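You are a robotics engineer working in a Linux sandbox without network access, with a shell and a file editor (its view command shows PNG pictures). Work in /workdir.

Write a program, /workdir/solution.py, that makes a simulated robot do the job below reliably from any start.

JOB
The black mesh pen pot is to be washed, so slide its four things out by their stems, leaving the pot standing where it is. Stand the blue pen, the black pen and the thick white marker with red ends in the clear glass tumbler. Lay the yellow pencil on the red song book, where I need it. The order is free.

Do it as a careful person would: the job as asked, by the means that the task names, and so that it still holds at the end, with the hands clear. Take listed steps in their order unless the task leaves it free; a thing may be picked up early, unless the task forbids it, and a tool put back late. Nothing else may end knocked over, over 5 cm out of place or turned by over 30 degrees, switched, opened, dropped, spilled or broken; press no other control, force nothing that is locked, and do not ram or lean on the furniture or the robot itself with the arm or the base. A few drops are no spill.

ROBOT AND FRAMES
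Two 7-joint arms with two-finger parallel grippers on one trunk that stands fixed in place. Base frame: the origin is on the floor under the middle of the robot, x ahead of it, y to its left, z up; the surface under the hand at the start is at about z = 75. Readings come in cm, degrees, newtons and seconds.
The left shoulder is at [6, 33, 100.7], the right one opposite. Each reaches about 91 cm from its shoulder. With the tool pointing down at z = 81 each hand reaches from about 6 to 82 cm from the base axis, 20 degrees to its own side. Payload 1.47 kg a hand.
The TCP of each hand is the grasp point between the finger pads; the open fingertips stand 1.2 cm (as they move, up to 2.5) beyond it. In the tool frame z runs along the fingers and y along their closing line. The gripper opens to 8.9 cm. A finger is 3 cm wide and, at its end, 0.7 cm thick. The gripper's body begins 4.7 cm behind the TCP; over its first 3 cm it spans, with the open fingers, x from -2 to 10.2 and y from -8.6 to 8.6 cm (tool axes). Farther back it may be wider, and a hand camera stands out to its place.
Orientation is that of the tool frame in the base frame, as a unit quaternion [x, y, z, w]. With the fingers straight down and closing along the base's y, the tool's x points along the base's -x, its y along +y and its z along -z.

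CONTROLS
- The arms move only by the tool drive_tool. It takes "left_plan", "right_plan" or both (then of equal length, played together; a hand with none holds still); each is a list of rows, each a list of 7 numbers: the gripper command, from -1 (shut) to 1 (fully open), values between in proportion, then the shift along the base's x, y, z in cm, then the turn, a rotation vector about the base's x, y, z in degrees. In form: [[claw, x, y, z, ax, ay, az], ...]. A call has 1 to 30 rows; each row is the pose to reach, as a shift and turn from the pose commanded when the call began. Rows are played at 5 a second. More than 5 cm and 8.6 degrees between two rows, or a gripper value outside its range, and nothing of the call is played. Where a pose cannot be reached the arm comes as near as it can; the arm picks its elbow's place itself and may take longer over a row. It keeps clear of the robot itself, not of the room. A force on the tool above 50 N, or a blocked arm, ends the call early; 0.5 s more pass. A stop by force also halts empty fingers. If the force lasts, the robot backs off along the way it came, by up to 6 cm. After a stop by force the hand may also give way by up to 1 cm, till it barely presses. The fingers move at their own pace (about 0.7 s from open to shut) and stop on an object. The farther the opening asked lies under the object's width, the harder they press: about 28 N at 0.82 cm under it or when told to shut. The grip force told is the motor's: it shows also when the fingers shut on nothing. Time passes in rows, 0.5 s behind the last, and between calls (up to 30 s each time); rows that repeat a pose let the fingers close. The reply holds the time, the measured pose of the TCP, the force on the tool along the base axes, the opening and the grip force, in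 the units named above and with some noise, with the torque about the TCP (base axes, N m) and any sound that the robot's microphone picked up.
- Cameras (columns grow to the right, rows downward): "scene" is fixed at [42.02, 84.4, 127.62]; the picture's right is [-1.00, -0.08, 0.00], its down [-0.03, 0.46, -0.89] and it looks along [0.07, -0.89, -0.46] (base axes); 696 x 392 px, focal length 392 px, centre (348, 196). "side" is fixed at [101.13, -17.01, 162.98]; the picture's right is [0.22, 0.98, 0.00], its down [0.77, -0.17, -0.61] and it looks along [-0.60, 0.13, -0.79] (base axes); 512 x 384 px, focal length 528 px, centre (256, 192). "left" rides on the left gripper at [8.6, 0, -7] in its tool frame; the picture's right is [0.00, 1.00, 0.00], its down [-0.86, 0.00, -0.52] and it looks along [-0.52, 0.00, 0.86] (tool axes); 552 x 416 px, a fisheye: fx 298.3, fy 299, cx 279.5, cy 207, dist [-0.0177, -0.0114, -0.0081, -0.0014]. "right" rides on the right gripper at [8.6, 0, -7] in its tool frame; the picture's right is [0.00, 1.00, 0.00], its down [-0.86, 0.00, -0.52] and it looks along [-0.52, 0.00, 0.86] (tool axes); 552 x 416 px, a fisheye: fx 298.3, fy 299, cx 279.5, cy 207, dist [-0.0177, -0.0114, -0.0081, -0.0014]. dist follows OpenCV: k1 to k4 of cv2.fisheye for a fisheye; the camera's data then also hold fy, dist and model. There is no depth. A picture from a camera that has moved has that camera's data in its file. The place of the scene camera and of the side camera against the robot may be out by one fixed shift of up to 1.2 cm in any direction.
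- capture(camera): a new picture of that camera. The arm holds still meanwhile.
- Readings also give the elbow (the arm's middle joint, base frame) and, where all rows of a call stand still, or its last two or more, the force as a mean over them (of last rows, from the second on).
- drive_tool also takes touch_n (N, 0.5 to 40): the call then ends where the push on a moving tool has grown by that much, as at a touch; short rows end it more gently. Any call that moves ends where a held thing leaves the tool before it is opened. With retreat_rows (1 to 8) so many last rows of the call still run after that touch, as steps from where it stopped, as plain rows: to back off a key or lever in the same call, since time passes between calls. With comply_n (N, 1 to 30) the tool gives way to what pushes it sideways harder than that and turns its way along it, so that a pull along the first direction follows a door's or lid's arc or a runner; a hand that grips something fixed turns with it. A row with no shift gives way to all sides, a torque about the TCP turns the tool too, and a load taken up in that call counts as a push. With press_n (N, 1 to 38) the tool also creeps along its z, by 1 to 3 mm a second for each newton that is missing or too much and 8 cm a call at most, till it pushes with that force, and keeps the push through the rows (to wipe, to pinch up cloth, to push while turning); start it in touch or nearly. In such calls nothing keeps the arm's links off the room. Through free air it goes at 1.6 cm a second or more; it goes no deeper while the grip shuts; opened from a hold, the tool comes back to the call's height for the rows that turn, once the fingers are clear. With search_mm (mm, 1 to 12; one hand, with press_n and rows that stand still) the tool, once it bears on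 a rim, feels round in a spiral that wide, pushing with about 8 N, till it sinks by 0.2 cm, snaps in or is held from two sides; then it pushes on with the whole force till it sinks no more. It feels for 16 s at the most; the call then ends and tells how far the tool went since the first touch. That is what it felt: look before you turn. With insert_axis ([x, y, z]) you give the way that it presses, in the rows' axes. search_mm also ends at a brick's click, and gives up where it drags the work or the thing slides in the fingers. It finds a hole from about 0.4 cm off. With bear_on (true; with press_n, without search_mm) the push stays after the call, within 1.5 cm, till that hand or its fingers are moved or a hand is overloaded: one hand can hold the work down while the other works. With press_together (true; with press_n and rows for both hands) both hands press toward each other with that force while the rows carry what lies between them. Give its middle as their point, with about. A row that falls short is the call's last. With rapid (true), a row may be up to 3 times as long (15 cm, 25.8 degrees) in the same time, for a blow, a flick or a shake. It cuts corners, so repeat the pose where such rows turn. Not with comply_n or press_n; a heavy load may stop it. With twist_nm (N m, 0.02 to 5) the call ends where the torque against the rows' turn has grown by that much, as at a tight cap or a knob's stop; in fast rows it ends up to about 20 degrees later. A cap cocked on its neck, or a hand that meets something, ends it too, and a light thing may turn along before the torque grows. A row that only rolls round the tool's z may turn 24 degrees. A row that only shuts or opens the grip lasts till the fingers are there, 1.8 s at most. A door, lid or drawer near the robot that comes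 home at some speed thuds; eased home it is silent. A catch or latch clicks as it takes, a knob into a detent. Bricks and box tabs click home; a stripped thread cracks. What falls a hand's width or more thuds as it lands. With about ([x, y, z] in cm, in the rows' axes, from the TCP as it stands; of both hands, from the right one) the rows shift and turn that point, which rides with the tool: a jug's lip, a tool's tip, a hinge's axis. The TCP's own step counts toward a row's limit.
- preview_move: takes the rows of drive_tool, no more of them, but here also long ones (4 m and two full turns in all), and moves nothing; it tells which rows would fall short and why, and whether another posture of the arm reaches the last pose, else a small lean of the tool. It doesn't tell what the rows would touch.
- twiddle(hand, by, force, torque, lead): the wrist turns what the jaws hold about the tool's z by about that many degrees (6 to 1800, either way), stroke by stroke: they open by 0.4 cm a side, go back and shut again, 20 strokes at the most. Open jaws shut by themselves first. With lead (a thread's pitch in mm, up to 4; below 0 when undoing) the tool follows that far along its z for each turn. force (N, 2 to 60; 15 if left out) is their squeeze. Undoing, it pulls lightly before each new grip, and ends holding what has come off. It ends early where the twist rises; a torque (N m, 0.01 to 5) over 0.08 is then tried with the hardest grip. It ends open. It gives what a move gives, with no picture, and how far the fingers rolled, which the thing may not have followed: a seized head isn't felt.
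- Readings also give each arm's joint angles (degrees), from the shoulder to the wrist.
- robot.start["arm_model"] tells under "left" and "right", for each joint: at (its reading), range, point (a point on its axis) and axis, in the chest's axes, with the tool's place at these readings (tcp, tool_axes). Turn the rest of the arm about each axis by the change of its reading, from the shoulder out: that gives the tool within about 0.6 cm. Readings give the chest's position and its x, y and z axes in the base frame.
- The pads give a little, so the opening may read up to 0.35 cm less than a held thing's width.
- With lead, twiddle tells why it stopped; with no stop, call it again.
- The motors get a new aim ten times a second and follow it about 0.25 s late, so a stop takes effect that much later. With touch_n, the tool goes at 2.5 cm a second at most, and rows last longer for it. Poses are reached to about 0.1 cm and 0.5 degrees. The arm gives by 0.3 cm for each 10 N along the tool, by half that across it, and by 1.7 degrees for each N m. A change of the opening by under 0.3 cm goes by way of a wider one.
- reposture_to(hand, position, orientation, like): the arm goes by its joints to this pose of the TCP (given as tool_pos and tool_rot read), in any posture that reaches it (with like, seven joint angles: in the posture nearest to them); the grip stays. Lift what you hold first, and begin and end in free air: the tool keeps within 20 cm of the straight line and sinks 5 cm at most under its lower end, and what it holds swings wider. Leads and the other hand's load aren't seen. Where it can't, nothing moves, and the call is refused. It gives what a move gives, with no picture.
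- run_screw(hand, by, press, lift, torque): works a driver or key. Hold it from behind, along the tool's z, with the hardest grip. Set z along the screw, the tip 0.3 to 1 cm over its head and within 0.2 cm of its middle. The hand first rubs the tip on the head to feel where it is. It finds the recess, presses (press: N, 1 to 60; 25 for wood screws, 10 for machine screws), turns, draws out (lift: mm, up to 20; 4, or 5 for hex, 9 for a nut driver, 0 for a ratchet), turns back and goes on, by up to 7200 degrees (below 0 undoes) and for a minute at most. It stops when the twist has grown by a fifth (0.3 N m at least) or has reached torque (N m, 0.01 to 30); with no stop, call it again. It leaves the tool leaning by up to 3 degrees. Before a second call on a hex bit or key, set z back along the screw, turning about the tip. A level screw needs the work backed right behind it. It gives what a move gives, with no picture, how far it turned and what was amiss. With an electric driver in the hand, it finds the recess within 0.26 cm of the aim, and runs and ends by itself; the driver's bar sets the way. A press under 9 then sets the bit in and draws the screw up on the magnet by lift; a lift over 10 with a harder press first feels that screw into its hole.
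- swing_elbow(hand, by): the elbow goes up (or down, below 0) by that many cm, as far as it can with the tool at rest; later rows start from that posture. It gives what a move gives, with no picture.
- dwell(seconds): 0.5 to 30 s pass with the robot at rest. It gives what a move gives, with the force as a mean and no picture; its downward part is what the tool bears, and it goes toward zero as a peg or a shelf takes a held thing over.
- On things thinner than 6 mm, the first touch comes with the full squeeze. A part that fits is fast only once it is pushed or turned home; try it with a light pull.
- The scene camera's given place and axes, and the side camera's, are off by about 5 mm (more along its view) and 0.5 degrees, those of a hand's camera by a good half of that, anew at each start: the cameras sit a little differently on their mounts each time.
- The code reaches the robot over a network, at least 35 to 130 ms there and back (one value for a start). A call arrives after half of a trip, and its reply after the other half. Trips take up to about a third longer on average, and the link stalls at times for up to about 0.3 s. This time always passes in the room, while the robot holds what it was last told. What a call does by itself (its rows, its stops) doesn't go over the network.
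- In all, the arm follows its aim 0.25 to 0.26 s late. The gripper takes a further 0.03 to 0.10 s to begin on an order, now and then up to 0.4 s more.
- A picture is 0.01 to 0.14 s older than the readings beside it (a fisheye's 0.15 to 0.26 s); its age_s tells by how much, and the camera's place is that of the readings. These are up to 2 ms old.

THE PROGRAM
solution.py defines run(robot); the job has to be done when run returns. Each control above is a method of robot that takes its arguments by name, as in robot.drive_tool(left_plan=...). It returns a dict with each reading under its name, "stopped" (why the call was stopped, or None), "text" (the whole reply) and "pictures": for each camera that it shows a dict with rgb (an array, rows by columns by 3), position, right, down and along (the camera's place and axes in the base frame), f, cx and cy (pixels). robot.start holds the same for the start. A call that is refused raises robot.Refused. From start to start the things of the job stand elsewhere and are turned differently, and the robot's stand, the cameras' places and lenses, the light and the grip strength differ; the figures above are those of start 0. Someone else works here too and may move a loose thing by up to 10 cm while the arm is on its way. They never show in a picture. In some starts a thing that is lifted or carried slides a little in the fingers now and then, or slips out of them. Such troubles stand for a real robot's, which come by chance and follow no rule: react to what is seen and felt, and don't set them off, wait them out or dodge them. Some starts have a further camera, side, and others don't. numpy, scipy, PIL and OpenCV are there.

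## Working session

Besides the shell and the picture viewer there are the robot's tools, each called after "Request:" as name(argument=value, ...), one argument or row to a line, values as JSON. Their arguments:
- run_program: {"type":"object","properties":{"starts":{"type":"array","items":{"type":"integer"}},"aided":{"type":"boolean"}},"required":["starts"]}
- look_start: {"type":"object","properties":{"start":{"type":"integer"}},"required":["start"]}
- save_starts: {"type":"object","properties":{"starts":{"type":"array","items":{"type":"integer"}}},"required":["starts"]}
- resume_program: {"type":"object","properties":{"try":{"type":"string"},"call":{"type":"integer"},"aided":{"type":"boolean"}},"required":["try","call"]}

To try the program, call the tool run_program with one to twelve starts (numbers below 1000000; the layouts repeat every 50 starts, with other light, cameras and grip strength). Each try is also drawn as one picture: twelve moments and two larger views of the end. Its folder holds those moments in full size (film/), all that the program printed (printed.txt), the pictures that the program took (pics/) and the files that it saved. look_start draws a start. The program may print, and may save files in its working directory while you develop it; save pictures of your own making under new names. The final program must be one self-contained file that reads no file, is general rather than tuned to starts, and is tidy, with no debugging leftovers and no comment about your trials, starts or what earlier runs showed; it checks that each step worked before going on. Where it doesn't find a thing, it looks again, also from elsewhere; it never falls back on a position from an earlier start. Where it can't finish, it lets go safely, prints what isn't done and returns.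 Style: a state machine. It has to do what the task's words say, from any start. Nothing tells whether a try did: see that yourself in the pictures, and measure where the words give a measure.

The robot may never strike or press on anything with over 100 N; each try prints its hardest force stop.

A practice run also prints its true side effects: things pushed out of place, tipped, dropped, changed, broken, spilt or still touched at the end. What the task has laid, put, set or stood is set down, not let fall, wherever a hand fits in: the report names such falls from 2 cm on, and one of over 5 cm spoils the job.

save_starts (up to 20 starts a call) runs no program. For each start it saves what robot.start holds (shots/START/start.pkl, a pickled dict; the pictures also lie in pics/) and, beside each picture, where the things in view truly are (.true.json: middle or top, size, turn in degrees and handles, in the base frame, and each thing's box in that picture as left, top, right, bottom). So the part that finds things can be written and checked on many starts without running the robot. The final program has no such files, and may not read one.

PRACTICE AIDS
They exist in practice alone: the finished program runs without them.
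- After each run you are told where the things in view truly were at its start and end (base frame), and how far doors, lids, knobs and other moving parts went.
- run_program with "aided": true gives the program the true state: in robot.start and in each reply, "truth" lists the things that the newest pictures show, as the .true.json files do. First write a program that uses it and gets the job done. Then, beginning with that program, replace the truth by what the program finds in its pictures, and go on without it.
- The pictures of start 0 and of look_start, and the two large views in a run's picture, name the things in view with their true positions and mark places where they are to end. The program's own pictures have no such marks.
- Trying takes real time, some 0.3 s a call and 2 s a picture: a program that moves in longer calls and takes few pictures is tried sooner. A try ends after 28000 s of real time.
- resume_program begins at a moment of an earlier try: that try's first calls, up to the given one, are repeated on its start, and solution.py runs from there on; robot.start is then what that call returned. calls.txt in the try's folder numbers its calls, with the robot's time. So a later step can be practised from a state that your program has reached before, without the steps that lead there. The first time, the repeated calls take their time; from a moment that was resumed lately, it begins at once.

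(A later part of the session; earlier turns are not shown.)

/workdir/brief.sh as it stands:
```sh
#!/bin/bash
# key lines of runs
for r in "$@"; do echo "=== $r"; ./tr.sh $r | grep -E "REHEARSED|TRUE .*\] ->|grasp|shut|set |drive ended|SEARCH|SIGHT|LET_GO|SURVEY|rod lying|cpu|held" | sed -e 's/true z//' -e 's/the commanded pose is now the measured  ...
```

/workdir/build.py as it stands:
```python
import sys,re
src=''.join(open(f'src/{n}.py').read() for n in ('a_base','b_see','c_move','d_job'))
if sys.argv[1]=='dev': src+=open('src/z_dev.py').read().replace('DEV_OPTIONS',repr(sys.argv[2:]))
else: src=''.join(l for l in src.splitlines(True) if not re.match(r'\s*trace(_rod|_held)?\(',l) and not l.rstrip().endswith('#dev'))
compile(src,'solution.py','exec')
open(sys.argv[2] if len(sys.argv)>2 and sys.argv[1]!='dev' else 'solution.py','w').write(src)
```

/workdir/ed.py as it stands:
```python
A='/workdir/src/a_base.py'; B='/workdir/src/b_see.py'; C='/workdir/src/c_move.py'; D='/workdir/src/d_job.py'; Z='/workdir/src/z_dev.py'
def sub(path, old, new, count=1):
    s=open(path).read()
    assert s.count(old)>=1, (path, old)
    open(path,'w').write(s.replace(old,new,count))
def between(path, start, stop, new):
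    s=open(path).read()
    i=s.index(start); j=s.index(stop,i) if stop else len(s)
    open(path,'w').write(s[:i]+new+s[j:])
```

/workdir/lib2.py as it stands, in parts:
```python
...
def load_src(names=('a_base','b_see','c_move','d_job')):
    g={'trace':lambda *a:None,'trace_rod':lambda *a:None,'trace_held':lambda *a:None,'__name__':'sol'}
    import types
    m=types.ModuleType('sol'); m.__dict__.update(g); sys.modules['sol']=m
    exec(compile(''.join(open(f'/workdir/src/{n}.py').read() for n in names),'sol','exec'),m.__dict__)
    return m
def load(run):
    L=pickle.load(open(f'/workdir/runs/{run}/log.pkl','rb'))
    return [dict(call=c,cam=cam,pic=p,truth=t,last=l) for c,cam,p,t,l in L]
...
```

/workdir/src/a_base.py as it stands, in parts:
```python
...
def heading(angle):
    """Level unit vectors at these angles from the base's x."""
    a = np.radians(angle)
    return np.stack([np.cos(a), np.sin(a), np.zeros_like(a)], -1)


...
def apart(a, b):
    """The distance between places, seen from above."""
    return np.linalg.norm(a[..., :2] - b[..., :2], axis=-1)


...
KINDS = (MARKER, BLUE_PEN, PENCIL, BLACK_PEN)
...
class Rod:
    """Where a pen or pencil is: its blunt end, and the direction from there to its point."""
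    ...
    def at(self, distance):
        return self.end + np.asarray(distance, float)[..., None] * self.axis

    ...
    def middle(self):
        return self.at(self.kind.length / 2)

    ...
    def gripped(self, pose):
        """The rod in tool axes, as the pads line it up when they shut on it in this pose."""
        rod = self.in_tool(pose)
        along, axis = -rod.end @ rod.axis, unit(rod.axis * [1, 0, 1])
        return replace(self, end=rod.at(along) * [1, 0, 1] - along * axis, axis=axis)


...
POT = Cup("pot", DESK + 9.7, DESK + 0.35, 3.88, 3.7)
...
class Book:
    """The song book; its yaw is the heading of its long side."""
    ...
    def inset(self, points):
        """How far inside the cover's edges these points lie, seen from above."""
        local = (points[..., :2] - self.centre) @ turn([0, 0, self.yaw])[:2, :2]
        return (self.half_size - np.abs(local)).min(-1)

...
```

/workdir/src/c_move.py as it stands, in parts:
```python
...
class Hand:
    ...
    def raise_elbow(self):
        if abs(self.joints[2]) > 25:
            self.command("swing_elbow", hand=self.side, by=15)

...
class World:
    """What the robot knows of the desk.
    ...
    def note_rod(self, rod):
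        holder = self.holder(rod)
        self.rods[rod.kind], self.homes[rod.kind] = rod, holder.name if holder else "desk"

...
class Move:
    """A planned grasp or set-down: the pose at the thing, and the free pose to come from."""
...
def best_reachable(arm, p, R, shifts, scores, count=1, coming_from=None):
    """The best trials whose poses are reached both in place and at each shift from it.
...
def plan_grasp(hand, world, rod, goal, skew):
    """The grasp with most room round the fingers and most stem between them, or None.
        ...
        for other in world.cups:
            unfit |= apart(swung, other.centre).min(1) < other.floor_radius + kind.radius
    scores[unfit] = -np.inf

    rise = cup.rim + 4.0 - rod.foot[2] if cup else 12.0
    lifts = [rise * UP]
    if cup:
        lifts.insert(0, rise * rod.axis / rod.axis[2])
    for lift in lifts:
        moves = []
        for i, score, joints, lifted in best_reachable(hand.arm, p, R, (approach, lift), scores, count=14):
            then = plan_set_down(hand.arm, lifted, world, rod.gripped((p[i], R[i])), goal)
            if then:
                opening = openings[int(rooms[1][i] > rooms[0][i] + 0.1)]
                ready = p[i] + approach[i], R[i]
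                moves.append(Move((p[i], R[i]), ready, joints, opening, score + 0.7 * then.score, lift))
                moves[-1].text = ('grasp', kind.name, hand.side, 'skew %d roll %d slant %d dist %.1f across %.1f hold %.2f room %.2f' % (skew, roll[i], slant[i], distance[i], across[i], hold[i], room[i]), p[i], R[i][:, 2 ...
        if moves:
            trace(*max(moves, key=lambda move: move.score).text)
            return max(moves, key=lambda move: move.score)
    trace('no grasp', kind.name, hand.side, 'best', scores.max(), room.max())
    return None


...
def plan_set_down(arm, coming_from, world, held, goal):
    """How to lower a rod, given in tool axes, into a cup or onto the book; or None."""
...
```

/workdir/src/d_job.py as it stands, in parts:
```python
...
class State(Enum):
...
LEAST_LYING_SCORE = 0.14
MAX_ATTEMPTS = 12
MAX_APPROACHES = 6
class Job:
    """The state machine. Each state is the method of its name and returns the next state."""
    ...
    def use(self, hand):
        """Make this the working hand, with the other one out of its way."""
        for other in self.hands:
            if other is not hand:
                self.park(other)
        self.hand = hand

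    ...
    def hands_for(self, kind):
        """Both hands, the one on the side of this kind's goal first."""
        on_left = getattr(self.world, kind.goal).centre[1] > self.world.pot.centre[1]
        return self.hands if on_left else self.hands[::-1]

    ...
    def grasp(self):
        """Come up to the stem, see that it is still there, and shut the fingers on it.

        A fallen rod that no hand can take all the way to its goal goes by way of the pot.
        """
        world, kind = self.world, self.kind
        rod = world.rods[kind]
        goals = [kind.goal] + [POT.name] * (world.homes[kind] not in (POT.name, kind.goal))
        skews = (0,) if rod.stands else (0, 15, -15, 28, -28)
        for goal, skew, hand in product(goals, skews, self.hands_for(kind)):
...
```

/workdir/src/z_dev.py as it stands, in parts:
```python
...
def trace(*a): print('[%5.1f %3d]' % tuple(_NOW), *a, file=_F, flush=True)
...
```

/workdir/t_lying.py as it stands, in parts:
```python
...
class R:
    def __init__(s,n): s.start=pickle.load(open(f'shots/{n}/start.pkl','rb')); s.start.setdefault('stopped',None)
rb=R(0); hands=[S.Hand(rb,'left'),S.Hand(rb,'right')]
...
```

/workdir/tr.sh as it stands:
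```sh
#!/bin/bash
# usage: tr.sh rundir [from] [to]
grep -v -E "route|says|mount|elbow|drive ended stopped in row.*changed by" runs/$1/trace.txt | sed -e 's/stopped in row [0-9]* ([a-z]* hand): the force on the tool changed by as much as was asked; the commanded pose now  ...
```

```bash
cd /workdir && cat > /tmp/e2.py <<'E'
import sys; sys.path.insert(0,'/workdir')
from ed import *
between(C,'''    for lift in lifts:
        moves = []''','''    trace('no grasp\'''','''    for lift in lifts:
        choices = []
        for i, score, joints, lifted in best_reachable(hand.arm, p, R, (approach, lift), scores, count=14):
            then = plan_set_down(hand.arm, lifted, world, rod.gripped((p[i], R[i])), goal)
            if then:
                opening = openings[int(rooms[1][i] > rooms[0][i] + 0.1)]
                move = Move((p[i], R[i]), (p[i] + approach[i], R[i]), joints, opening, scores[i], lift)
                move.text = ('grasp', kind.name, hand.side, 'score %.1f skew %d roll %d slant %d dist %.1f across %.1f hold %.2f room %.2f' % (scores[i], skew, roll[i], slant[i], distance[i], across[i], hold[i], room[i]), p[i], R[i][:, 2], joints.round(), '->', then.joints.round())  #dev
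                choices.append((score + 0.7 * then.score, move))
        if choices:
            return max(choices, key=lambda choice: choice[0])[1]
''')
sub(C,"    trace('no grasp', kind.name, hand.side, 'best', scores.max(), room.max())\n","")
sub(C,"- 0.6 * (slant < 0) - 0.5 * flipped)","- 0.6 * (slant < 0) - 0.5 * flipped - 0.03 * abs(skew))")
between(D,'''    def grasp(self):''','''        self.use(hand)
        hand.raise_elbow()
        hand.asked_opening = move.opening''','''    def grasp(self):
        """Come up to the stem, see that it is still there, and shut the fingers on it."""
        world, kind = self.world, self.kind
        rod = world.rods[kind]
        choice = self.choose_grasp(rod)
        if choice is None:
            trace('no grasp', kind.name)
            self.attempts[kind] += 2
            self.just_measured.clear()
            return State.CHOOSE
        move, hand, goal = choice
        trace(*move.text, goal)
        self.move = move
''')
sub(D,'''    def is_placed(self, kind):''','''    def choose_grasp(self, rod):
        """The first good grasp of a rod, or else the best: its move, its hand and its goal; or None.

        A fallen rod that no hand can take all the way to its goal goes by way of the pot.
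        """
        world, kind = self.world, rod.kind
        goals = [kind.goal] + [POT.name] * (world.homes[kind] not in (POT.name, kind.goal))
        skews = (0,) if rod.stands else (0, 15, -15, 28, -28)
        choices = []
        for goal, skew, hand in product(goals, skews, self.hands_for(kind)):
            move = plan_grasp(hand, world, rod, getattr(world, goal), skew)
            if move:
                choices.append((move, hand, goal))
                if move.score > GOOD_GRASP_SCORE:
                    break
        return max(choices, key=lambda choice: choice[0].score, default=None)

    def is_placed(self, kind):''')
sub(D,"MAX_ATTEMPTS = 12","GOOD_GRASP_SCORE = 5.5\nMAX_ATTEMPTS = 12")
E
python3 /tmp/e2.py && cat > t_grasp.py <<'E'
from lib2 import *
import time
from dataclasses import replace
S=load_src()
class R:
    def __init__(s,n): s.start=pickle.load(open(f'shots/{n}/start.pkl','rb')); s.start.setdefault('stopped',None)
job=S.Job(R(8))
def show(tag,w,rod):
    job.world=w; w.note_rod(rod); t=time.process_time(); c=job.choose_grasp(rod)
    return c,'%s %s mid %s ax %s pot %s tum %s %.1fs %s'%(tag,rod.kind.name,rod.middle[:2].round(),rod.axis[:2],w.pot.centre,w.tumbler.centre.round(),time.process_time()-t,'NONE' if c is None else c[2]+' '+' '.join(c[0].text[2:4]))
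if len(sys.argv)<2:
    for k,mid,ax in ((S.BLUE_PEN,[59.22,-18.9,75.5],[0.62,0.785,0]),(S.BLACK_PEN,[57.6,-6.9,75.5],[0.5,-0.866,0]),(S.PENCIL,[57.5,1.4,85.1],[-0.56,0.83,0])):
        w=S.World(); w.pot=replace(S.POT,centre=np.array([60.,0])); w.tumbler=replace(S.TUMBLER,centre=np.array([61.9,-21.7])); w.book=S.Book(np.array([47.8,22.1]),12)
        ax=np.array(ax); print(show('',w,S.Rod(k,np.array(mid)-ax*k.length/2,ax))[1])
    sys.exit()
rng=np.random.default_rng(int(sys.argv[1])); sc=[]
for trial in range(int(sys.argv[2])):
    w=S.World(); px=rng.choice([55,60,65]); py=rng.choice([-5,0,5])
    w.pot=replace(S.POT,centre=np.array([px,py],float))
    while True:
        c=np.array([px+rng.uniform(-15,3),py+rng.uniform(-42,-12)])
        if S.apart(c,w.pot.centre)>13: break
    w.tumbler=replace(S.TUMBLER,centre=c); w.book=S.Book(np.array([px+rng.uniform(-15,-8),py+rng.uniform(22,42)]),rng.uniform(0,180))
    kind=S.KINDS[trial%4]; goal=getattr(w,kind.goal)
    while True:
        mid=w.pot.centre+rng.uniform(0,1)*(goal.centre-w.pot.centre)+rng.normal(size=2)*5
        ax=S.heading(rng.uniform(0,360)); rod=S.Rod(kind,np.array([*mid,75+kind.radius])-ax*kind.length/2,ax)
        pts=rod.at(np.linspace(0,kind.length,20))
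        if min(S.apart(pts,w.pot.centre).min()-3.9,S.apart(pts,w.tumbler.centre).min()-3.0)<kind.radius or mid[0]<px-23: continue
        ins=w.book.inset(pts)
        if ins.max()>-0.5:
            if (ins>0).mean()<0.7: continue
            rod.end[2]+=1.4
        break
    c,text=show(trial,w,rod); sc.append(c[0].score if c else -9)
    if c is None or c[0].score<5.5 or 'skew 0' not in text or c[2]=='pot': print(text,flush=True)
print(np.percentile(sc,[0,2,5,10,50]))
E
python3 t_grasp.py;  (python3 t_grasp.py 1 150 > /tmp/a1.txt & python3 t_grasp.py 2 150 > /tmp/a2.txt; wait); cat /tmp/a1.txt /tmp/a2.txt | cut -c1-210
```

```text
 blue pen mid [ 59. -19.] ax [0.62 0.79] pot [60.  0.] tum [ 62. -22.] 5.2s tumbler right score 4.0 skew 0 roll 0 slant -82 dist 1.6 across 0.0 hold 0.30 room 0.81
 black pen mid [58. -7.] ax [ 0.5  -0.87] pot [60.  0.] tum [ 62. -22.] 1.2s tumbler right score 8.3 skew 15 roll 180 slant 90 dist 2.4 across 0.0 hold 1.75 room 0.62
 pencil mid [58.  1.] ax [-0.56  0.83] pot [60.  0.] tum [ 62. -22.] 0.1s book left score 10.4 skew 0 roll 180 slant 90 dist 3.5 across 0.0 hold 2.39 room 1.00
21 blue pen mid [58. -5.] ax [-0.53  0.85] pot [60.  0.] tum [ 53. -15.] 9.8s tumbler right score 5.4 skew 0 roll 0 slant -90 dist 4.0 across 0.0 hold 2.02 room -0.02
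24 marker mid [56. -1.] ax [-0.94 -0.35] pot [55.  5.] tum [52. -9.] 1.2s tumbler left score 6.6 skew -15 roll 0 slant -74 dist 1.6 across 0.0 hold 1.30 room 0.43
36 marker mid [ 65. -12.] ax [1.   0.01] pot [65. -5.] tum [ 53. -20.] 1.6s tumbler right score 8.0 skew -15 roll 0 slant -82 dist 2.4 across 0.0 hold 2.03 room 0.67
57 blue pen mid [ 53. -12.] ax [0.96 0.28] pot [60. -5.] tum [ 46. -21.] 2.6s tumbler right score 5.2 skew 0 roll 0 slant -90 dist 4.0 across 0.0 hold 2.02 room -0.10
73 blue pen mid [ 56. -12.] ax [0.17 0.99] pot [55.  0.] tum [ 50. -12.] 6.6s tumbler right score 6.5 skew 28 roll 0 slant -82 dist 2.4 across 0.0 hold 1.10 room 0.47
103 black pen mid [ 43. -12.] ax [1.   0.07] pot [55. -5.] tum [ 41. -18.] 17.8s tumbler right score 5.0 skew 0 roll 0 slant -90 dist 3.2 across 0.0 hold 2.02 room 0.05
138 pencil mid [71.  6.] ax [0.59 0.81] pot [65.  5.] tum [ 52. -24.] 2.8s pot left score 4.2 skew 28 roll 180 slant 82 dist 5.0 across 0.0 hold 0.54 room 0.25
[4.22 5.43 6.53 8.11 9.97]
48 marker mid [60. -5.] ax [ 0.23 -0.97] pot [65.  0.] tum [ 67. -14.] 0.7s tumbler right score 7.9 skew 15 roll 180 slant 90 dist 2.4 across 0.0 hold 2.09 room 0.35
92 marker mid [47. -5.] ax [0.73 0.68] pot [55.  5.] tum [ 43. -14.] 0.4s tumbler right score 8.2 skew -15 roll 180 slant 90 dist 2.4 across 0.0 hold 2.09 room 0.45
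116 marker mid [68.  1.] ax [0.67 0.74] pot [60.  0.] tum [ 53. -18.] 1.5s tumbler left score 8.9 skew 28 roll 180 slant 82 dist 2.4 across 0.0 hold 2.15 room 1.00
[6.13 6.48 7.91 8.38 9.97]
```

```bash
cd /workdir && python3 build.py dev drop=0.7 skew=15
```

```text
(no output)
```

Request:
run_program(
  starts=[110,114,119],
  aided=true,
)

```text
start 110: the program ran to its end; ended at 498 s after 260 calls; force stops 0; side effects: pen pot pen3 was dropped, not set down; picture: runs/018_start110/film.png
truly, at the start (base frame, cm): pencil middle [62.8, 3.4, 83.9], turned 151.0 degrees; song book middle [49.3, 25.4, 75.7], turned -123.0 degrees; pen middle [59.9, 2.2, 82.5], turned 92.0 degrees; tumbler middle [52.2, -25.3, 79.6], turned 130.0 degrees; marker pen middle [60.2, 6.6, 82.1], turned 17.0 degrees; pen middle [62.5, 6.3, 82.5], turned -154.0 degrees; pen pot middle [60.0, 5.0, 79.9], turned -90.0 degrees; top c key middle [71.5, 36.6, 81.0], turned to -0.0 degrees (shut 0.0, open 3.0); highest b key middle [70.7, 38.7, 81.0], turned to -0.0 degrees (shut 0.0, open 3.0); highest a key middle [70.6, 41.2, 81.0], turned to -0.0 degrees (shut 0.0, open 3.0); highest g key middle [70.6, 43.7, 81.0], turned to -0.0 degrees (shut 0.0, open 3.0); highest a sharp key middle [74.1, 39.8, 82.3], turned to -0.0 degrees (shut 0.0, open 3.0)
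truly, at the end (base frame, cm): pencil middle [49.8, 25.0, 76.8], turned 148.0 degrees; song book middle [49.3, 25.4, 75.7], turned -123.0 degrees; pen middle [50.5, -22.9, 83.1], turned 108.0 degrees; tumbler middle [52.2, -25.3, 79.6], turned 130.0 degrees; marker pen middle [53.5, -24.6, 82.9], turned -28.0 degrees; pen middle [52.3, -28.1, 83.2], turned 89.0 degrees
truly, parts that move: top c key turns from 0 (shut) to 3 (open) degrees: -0 at the start, -0 to -0 on the way, -0 at the end; highest b key turns from 0 (shut) to 3 (open) degrees: -0 at the start, -0 to -0 on the way, -0 at the end; highest a key turns from 0 (shut) to 3 (open) degrees: -0 at the start, -0 to -0 on the way, -0 at the end; highest g key turns from 0 (shut) to 3 (open) degrees: -0 at the start, -0 to -0 on the way, -0 at the end; highest a sharp key turns from 0 (shut) to 3 (open) degrees: -0 at the start, -0 to -0 on the way, -0 at the end; highest g sharp key turns from 0 (shut) to 3 (open) degrees: -0 at the start, -0 to -0 on the way, -0 at the end; highest f key turns from 0 (shut) to 3 (open) degrees: -0 at the start, -0 to -0 on the way, -0 at the end; highest f sharp key turns from 0 (shut) to 3 (open) degrees: -0 at the start, -0 to -0 on the way, -0 at the end
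(rehearsed drop)
The blue pen slipped out of the fingers.
(rehearsed drop)
The pencil slipped out of the fingers.
(rehearsed drop)
The black pen slipped out of the fingers.
Done: the three pens stand in the tumbler and the pencil lies on the book.

start 114: the program ran to its end; ended at 576 s after 310 calls; force stops 0; side effects: none; picture: runs/018_start114/film.png
truly, at the start (base frame, cm): pencil middle [62.8, 3.4, 83.9], turned 151.0 degrees; song book middle [51.3, 27.2, 75.7], turned 168.0 degrees; pen middle [59.9, 2.2, 82.5], turned 92.0 degrees; tumbler middle [60.5, -21.9, 79.6], turned -26.0 degrees; marker pen middle [60.2, 6.6, 82.1], turned 17.0 degrees; pen middle [62.5, 6.3, 82.5], turned -154.0 degrees; pen pot middle [60.0, 5.0, 79.9], turned -90.0 degrees
truly, at the end (base frame, cm): pencil middle [51.5, 26.7, 76.8], turned 76.0 degrees; song book middle [51.3, 27.2, 75.7], turned 168.0 degrees; pen middle [56.1, -28.8, 83.2], turned 49.0 degrees; tumbler middle [58.1, -26.8, 79.6], turned -26.0 degrees; marker pen middle [60.4, -27.5, 83.0], turned 164.0 degrees; pen middle [57.9, -23.9, 83.2], turned -100.0 degrees
truly, parts that move: highest b key turns from 0 (shut) to 3 (open) degrees: -0 at the start, -0 to -0 on the way, -0 at the end; top c key turns from 0 (shut) to 3 (open) degrees: -0 at the start, -0 to -0 on the way, -0 at the end; highest a key turns from 0 (shut) to 3 (open) degrees: -0 at the start, -0 to -0 on the way, -0 at the end; highest a sharp key turns from 0 (shut) to 3 (open) degrees: -0 at the start, -0 to -0 on the way, -0 at the end; highest g key turns from 0 (shut) to 3 (open) degrees: -0 at the start, -0 to -0 on the way, -0 at the end; highest g sharp key turns from 0 (shut) to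 3 (open) degrees: -0 at the start, -0 to -0 on the way, -0 at the end; highest f key turns from 0 (shut) to 3 (open) degrees: -0 at the start, -0 to -0 on the way, -0 at the end; highest f sharp key turns from 0 (shut) to 3 (open) degrees: -0 at the start, -0 to -0 on the way, -0 at the end
(rehearsed drop)
The marker slipped out of the fingers.
(rehearsed drop)
The blue pen slipped out of the fingers.
(rehearsed drop)
The black pen slipped out of the fingers.
Done: the three pens stand in the tumbler and the pencil lies on the book.

start 119: the program ran to its end; ended at 507 s after 258 calls; force stops 0; side effects: pen pot pencil2 was dropped, not set down; pencil was let fall 25 cm into its place; picture: runs/018_start119/film.png
truly, at the start (base frame, cm): pencil middle [67.8, 3.4, 83.9], turned 151.0 degrees; song book middle [55.3, 25.6, 75.7], turned 98.0 degrees; pen middle [64.9, 2.2, 82.5], turned 92.0 degrees; tumbler middle [64.6, -27.2, 79.6], turned -121.0 degrees; marker pen middle [65.2, 6.6, 82.1], turned 17.0 degrees; pen middle [67.5, 6.3, 82.5], turned -154.0 degrees; pen pot middle [65.0, 5.0, 79.9], turned -90.0 degrees
truly, at the end (base frame, cm): pencil middle [55.2, 25.5, 76.8], turned -152.0 degrees; song book middle [55.3, 25.6, 75.7], turned 98.0 degrees; pen middle [63.4, -24.4, 83.1], turned -64.0 degrees; tumbler middle [64.6, -27.2, 79.6], turned -121.0 degrees; marker pen middle [67.2, -27.2, 83.0], turned 179.0 degrees; pen middle [61.6, -28.0, 83.2], turned -168.0 degrees
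truly, parts that move: highest b key turns from 0 (shut) to 3 (open) degrees: -0 at the start, -0 to -0 on the way, -0 at the end; top c key turns from 0 (shut) to 3 (open) degrees: -0 at the start, -0 to -0 on the way, -0 at the end; highest a key turns from 0 (shut) to 3 (open) degrees: -0 at the start, -0 to -0 on the way, -0 at the end; highest g key turns from 0 (shut) to 3 (open) degrees: -0 at the start, -0 to -0 on the way, -0 at the end; highest a sharp key turns from 0 (shut) to 3 (open) degrees: -0 at the start, -0 to -0 on the way, -0 at the end; highest f key turns from 0 (shut) to 3 (open) degrees: -0 at the start, -0 to -0 on the way, -0 at the end; highest g sharp key turns from 0 (shut) to 3 (open) degrees: -0 at the start, -0 to -0 on the way, -0 at the end; highest e key turns from 0 (shut) to 3 (open) degrees: -0 at the start, -0 to -0 on the way, -0 at the end
(rehearsed drop)
The pencil slipped out of the fingers.
(rehearsed drop)
The black pen slipped out of the fingers.
Done: the three pens stand in the tumbler and the pencil lies on the book.
```

```bash
cd /workdir && ./brief.sh 018_start114 018_start110 018_start119 | grep -v "rod lying 4 pencil score 0.5"; grep -n -B12 -A25 "TRUE tumbler \[" runs/018_start114/trace.txt | grep -v -E "route|says" | cut -c1-170
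```

```text
=== 018_start114
[ 0.0 0] ## SURVEY None
[ 78.0 49] grasp marker right score 9.2 skew 0 roll 90 slant 12 dist 1.5 across -0.6 hold 2.03 room 0.58
[ 90.7 53] shut 1.7 [0.08 0.01 0.16]
[ 97.7 55] REHEARSED DROP [ 61.52 -8.61 108.22]
[100.4 57] ## SEARCH marker
[114.0 65] rod lying 4 marker score 0.73 mid [ 54. -14.85 75.91] axis [0.77 0.63 0.01] ERR [0.2 0.15 0.01] [74.6, 77.1] yaw 38.0 tilt 162
[114.0 65] grasp marker right score 9.0 skew 15 roll 180 slant 90 dist 1.6 across 0.0 hold 2.09 room 0.60
[123.1 68] TRUE tumbler [60.5, -21.9, 79.6] -> [58.1, -26.8, 79.6] -26.0
[128.2 70] shut 1.67 [-0.02 -0.05 0.04]
[131.0 71] ## SIGHT_GOAL marker
[171.0 99] held slide w 1.67 ERR [ 0.07 0.11 -0.03] [88.0, 101.8] yaw 163.0 tilt 96
[178.2 101] set TOUCH [ 0.02 -0.03 0.26] w 1.67
[217.4 129] grasp blue pen right score 10.4 skew 0 roll 30 slant 12 dist 2.0 across -0.6 hold 2.48 room 1.00
[238.0 135] shut 0.99 [ 0.09 -0. 0.03]
[244.4 137] REHEARSED DROP [ 56.93 -16.98 101.28]
[247.5 139] ## SEARCH blue pen
[278.2 159] rod lying 4 blue pen score 0.66 mid [ 49.48 -10.46 75.5 ] axis [ 0.78 -0.62 0. ] ERR [-0.02 0.14 0.1 ] [74.6, 76.2] yaw -39.0 tilt 54
[278.2 159] grasp blue pen right score 9.9 skew 15 roll 180 slant 90 dist 2.4 across 0.0 hold 2.08 room 1.00
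[289.7 164] shut 1.27 [0.06 0.01 0. ]
[292.5 165] ## SIGHT_GOAL blue pen
[300.9 169] held slide w 1.27 ERR [ 0.03 -0.01 0.52] [87.6, 101.8] yaw 47.0 tilt 81
[307.8 171] set TOUCH [0.05 0.06 0.72] w 1.27
[360.9 203] grasp pencil left score 10.4 skew 0 roll 225 slant 55 dist 2.5 across 0.5 hold 2.53 room 1.00
[372.3 208] shut 0.75 [-0.04 -0.03 -0. ]
[380.9 211] held slide w 0.75 ERR [-0.04 0.15 -0.03] [89.2, 90.8] yaw 76.0 tilt 96
[388.5 213] set TOUCH [-0.01 -0.09 -0.03] w 0.75
[407.1 225] rod lying 4 pencil score 0.40 mid [51.79 27.6 76.78] axis [-0.24 -0.97 0. ] ERR [ 0.29 0.9 -0.02] [76.4, 77.2] yaw 76.0 tilt 94
[430.4 240] grasp black pen right score 10.1 skew 0 roll 150 slant 24 dist 2.0 across 0.6 hold 2.40 room 0.87
[442.1 245] shut 1.0 [0.11 0.01 0.18]
[450.3 247] REHEARSED DROP [ 58.22 -18.37 101.54]
[453.2 249] ## SEARCH black pen
[484.9 269] rod lying 4 black pen score 0.53 mid [ 54.66 -10.68 75.5 ] axis [ 0.5 -0.87 0. ] ERR [-0.14 0.02 -0. ] [75.0, 76.0] yaw -60.0 tilt 179
[484.9 269] grasp black pen right score 9.3 skew 15 roll 180 slant 90 dist 1.6 across 0.0 hold 1.74 room 1.00
[496.2 274] shut 1.02 [ 0.05 -0.07 0.14]
[499.0 275] ## SIGHT_GOAL black pen
[508.7 279] held slide w 1.02 ERR [0.26 0.01 0.18] [87.8, 102.0] yaw -97.0 tilt 90
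[515.8 281] set TOUCH [0.09 0.01 0.38] w 1.02
[564.5 307] rod lying 4 pencil score 0.39 mid [51.61 26.91 76.78] axis [0.25 0.97 0. ] ERR [ 0.11 0.21 -0.02] [76.4, 77.2] yaw 76.0 tilt 94
[575.5 310] cpu 40.924431131999995
=== 018_start110
[ 0.0 0] ## SURVEY None
[ 77.2 48] grasp marker right score 9.2 skew 0 roll 105 slant 12 dist 1.5 across -0.6 hold 2.03 room 0.56
[ 90.7 53] shut 1.65 [ 0.06 -0.1 0.2 ]
[ 97.5 56] held slide w 1.65 ERR [ 0.01 -0.24 -0.08] [87.8, 101.6] yaw -161.0 tilt 84
[104.8 58] set TOUCH [0.09 0.18 0.26] w 1.65
[143.0 86] grasp blue pen right score 10.4 skew 0 roll 105 slant 12 dist 2.0 across -0.6 hold 2.48 room 1.00
[155.5 91] shut 0.98 [ 0.02 -0.08 0.1 ]
[160.7 93] REHEARSED DROP [ 53.71 -7.86 101.68]
[163.4 95] ## SEARCH blue pen
[177.6 104] rod lying 4 blue pen score 0.72 mid [ 53.13 -13.61 75.5 ] axis [0.29 0.96 0. ] ERR [ 0.03 -0.11 0.1 ] [74.6, 76.2] yaw 73.0 tilt 54
[177.6 104] grasp blue pen right score 9.0 skew 15 roll 180 slant 90 dist 2.4 across 0.0 hold 1.76 room 1.00
[186.2 108] shut 0.91 [-0.02 0.14 0.02]
[189.0 109] ## SIGHT_GOAL blue pen
[196.2 113] held slide w 0.91 ERR [-0.07 0.06 0.06] [88.3, 102.5] yaw 127.0 tilt 81
[203.4 115] set TOUCH [-0. 0.03 0.24] w 0.91
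[248.5 145] grasp pencil left score 7.2 skew 0 roll 180 slant 65 dist 1.0 across 0.5 hold 1.02 room 0.39
[258.4 150] shut 0.75 [-0.05 0.03 0.05]
[266.3 152] REHEARSED DROP [55.5 10.5 95.27]
[270.2 155] ## SEARCH pencil
[284.8 164] grasp pencil left score 9.7 skew 15 roll 180 slant 90 dist 5.0 across 0.0 hold 1.59 room 1.00
[295.1 168] shut 0.68 [0.08 0.11 0.09]
[299.4 171] held slide w 0.65 ERR [-0.72 0.38 -0.06] [88.3, 89.9] yaw 148.0 tilt 83
[307.7 173] set TOUCH [ 0.11 -0.19 -0.55] w 0.65
[356.2 199] grasp black pen right score 9.1 skew 0 roll 180 slant 24 dist 1.1 across 0.0 hold 1.70 room 0.82
[374.1 205] shut 1.21 [-0. 0.11 -0.08]
[382.5 207] REHEARSED DROP [ 54.43 -26.32 108.49]
[385.4 209] ## SEARCH black pen
[403.5 221] grasp black pen right score 9.6 skew 0 roll 195 slant 24 dist 1.5 across 0.0 hold 2.10 room 0.81
[424.8 226] shut 1.28 [-0.12 0. 0.12]
[431.5 229] held slide w 1.28 ERR [-0.02 -0.3 0.25] [87.9, 102.1] yaw 92.0 tilt 100
[438.6 231] set TOUCH [ 0.01 -0.26 0.44] w 1.28
[497.5 260] cpu 35.676600107
=== 018_start119
[ 0.0 0] ## SURVEY None
[ 83.4 51] grasp marker right score 8.7 skew 0 roll 75 slant 24 dist 1.1 across -0.6 hold 1.72 room 0.61
[ 97.0 55] shut 1.69 [-0.07 -0.01 -0.07]
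[104.7 58] held slide w 1.69 ERR [-0.09 0.09 0.03] [87.9, 101.6] yaw -177.0 tilt 82
[112.3 60] set TOUCH [ 0.1 -0. 0.29] w 1.69
[153.8 89] grasp blue pen right score 10.4 skew 0 roll 105 slant 12 dist 2.0 across -0.6 hold 2.48 room 0.99
[166.6 94] shut 1.01 [-0.01 -0.01 0.01]
[172.5 97] held slide w 1.01 ERR [-0.01 0.01 0.17] [88.1, 102.3] yaw -73.0 tilt 84
[179.8 99] set TOUCH [ 0.05 -0.07 0.33] w 1.01
[232.6 131] grasp pencil left score 10.4 skew 0 roll 120 slant 65 dist 1.7 across -0.5 hold 2.30 room 1.00
[251.5 137] shut 0.77 [0.04 0.01 0.03]
[258.1 139] REHEARSED DROP [ 59.18 19.14 107.32]
[261.0 141] ## SEARCH pencil
[275.4 149] grasp pencil left score 9.6 skew 15 roll 180 slant 90 dist 5.0 across 0.0 hold 1.49 room 1.00
[291.2 155] shut 0.78 [-0.07 0. -0.05]
[296.3 158] held slide w 0.78 ERR [-0.17 -0.11 -0.01] [88.3, 90.1] yaw -152.0 tilt 172
[304.9 160] set TOUCH [ 0.01 -0.03 -0.47] w 0.78
[323.2 172] rod lying 4 pencil score 0.47 mid [55.11 25.43 76.83] axis [-0.88 -0.47 0.01] ERR [-0.09 -0.07 0.03] [76.3, 77.3] yaw -152.0 tilt 162
[354.5 187] grasp black pen right score 10.0 skew 0 roll 210 slant 36 dist 2.0 across 0.6 hold 2.29 room 0.96
[376.4 193] shut 1.13 [ 0.04 -0.13 -0.07]
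[383.0 195] REHEARSED DROP [ 67.51 -3.39 108.36]
[386.4 197] ## SEARCH black pen
[418.7 217] rod lying 4 black pen score 0.61 mid [ 72.59 -11.11 75.51] axis [-0.82 0.57 0. ] ERR [-0.11 0.19 0.01] [74.9, 76.2] yaw 146.0 tilt 162
[418.7 217] grasp black pen right score 9.1 skew 15 roll 180 slant 90 dist 2.4 across 0.0 hold 1.80 room 1.00
[433.2 222] shut 0.92 [-0.12 -0.03 -0.02]
[436.1 223] ## SIGHT_GOAL black pen
[443.3 227] held slide w 0.92 ERR [0.03 0.11 0.42] [87.8, 102.0] yaw -166.0 tilt 91
[450.4 229] set TOUCH [-0. -0.05 0.61] w 0.92
[495.3 255] rod lying 4 pencil score 0.45 mid [55.18 25.46 76.85] axis [-0.88 -0.47 0.01] ERR [-0.02 -0.04 0.05] [76.3, 77.3] yaw -152.0 tilt 162
[506.6 258] cpu 33.606692069000005
69-[100.4  57] ## SEARCH marker
74-[114.0  65] rod lying 4 marker score 0.73 mid [ 54.   -14.85  75.91] axis [0.77 0.63 0.01] ERR [0.2  0.15 0.01] true z [74.6, 77.1] yaw 38.0 tilt 162
75-[114.0  65] ## CHOOSE marker
76-[114.0  65] ## LOCATE marker
77-[114.0  65] ## GRASP marker
78-[114.0  65] grasp marker right score 9.0 skew 15 roll 180 slant 90 dist 1.6 across 0.0 hold 2.09 room 0.60 [ 50.01 -18.12  77.59] [ 0.    0.01 -1.  ] [ 19.  10.   0. 1
80:[123.1  68] TRUE tumbler [60.5, -21.9, 79.6] -> [58.1, -26.8, 79.6] -26.0
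81-[123.1  68]    ready True
82-[128.2  70]    shut 1.67 [-0.02 -0.05  0.04]
83-[128.2  70] ## DRAW_OUT marker
84-[131.0  71] ## CARRY marker
85-[131.0  71] ## SIGHT_GOAL marker
87-[133.2  73]    there? tumbler 0.02 shown 0.29 True
88-[133.2  73] ## FIND_GOAL marker
95-[151.3  85] cup tumbler 6 [ 58.01 -26.73] score 0.83 floor 0.04 wood 0.89 second 0.14
96-[151.3  85]    there? tumbler 0.67 shown 0.65 True
97-[151.3  85]    there? tumbler 0.59 shown 0.48 True
98-[151.3  85]    there? tumbler 0.22 shown 0.12 True
99-[151.3  85]    there? tumbler 0.66 shown 0.64 True
100-[151.3  85]    there? tumbler 0.62 shown 0.47 True
101-[151.3  85]    there? tumbler 0.61 shown 0.47 True
102-[151.3  85] cup tumbler 1 [ 58.01 -26.73] score 0.53 floor 0.01 wood 0.60 second 0.32
```

```bash
cd /workdir && cp -r src old/src7 && python3 build.py final && python3 lint.py solution.py; wc -l solution.py; grep -n -i -E "trace|truth|#dev|open\(|pickle" solution.py; awk 'length>120' solution.py | head; md5sum solution.py
```

```text
0 triple blanks; ['# ---------------------------------------------------------------- geometry', '# ---------------------------------------------------------------- the things', "# ---------------------------------------------------------------- the gripper's shape", '# ---------------------------------------------------------------- seeing', '# ---------------------------------------------------------------- the arms', '# ---------------------------------------------------------------- planning', '# ---------------------------------------------------------------- the job', "# Viewpoints are (swing round the target from the arm's own bearing, pitch below the horizon).", '# Each overview is a distance ahead and the distances sideways that each hand looks at.', '    #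 ---- moving', '    # ---- looking', '    # ---- the states']
1591 solution.py
8b969add64b5d9c482aaf3725d5e7518  solution.py
```

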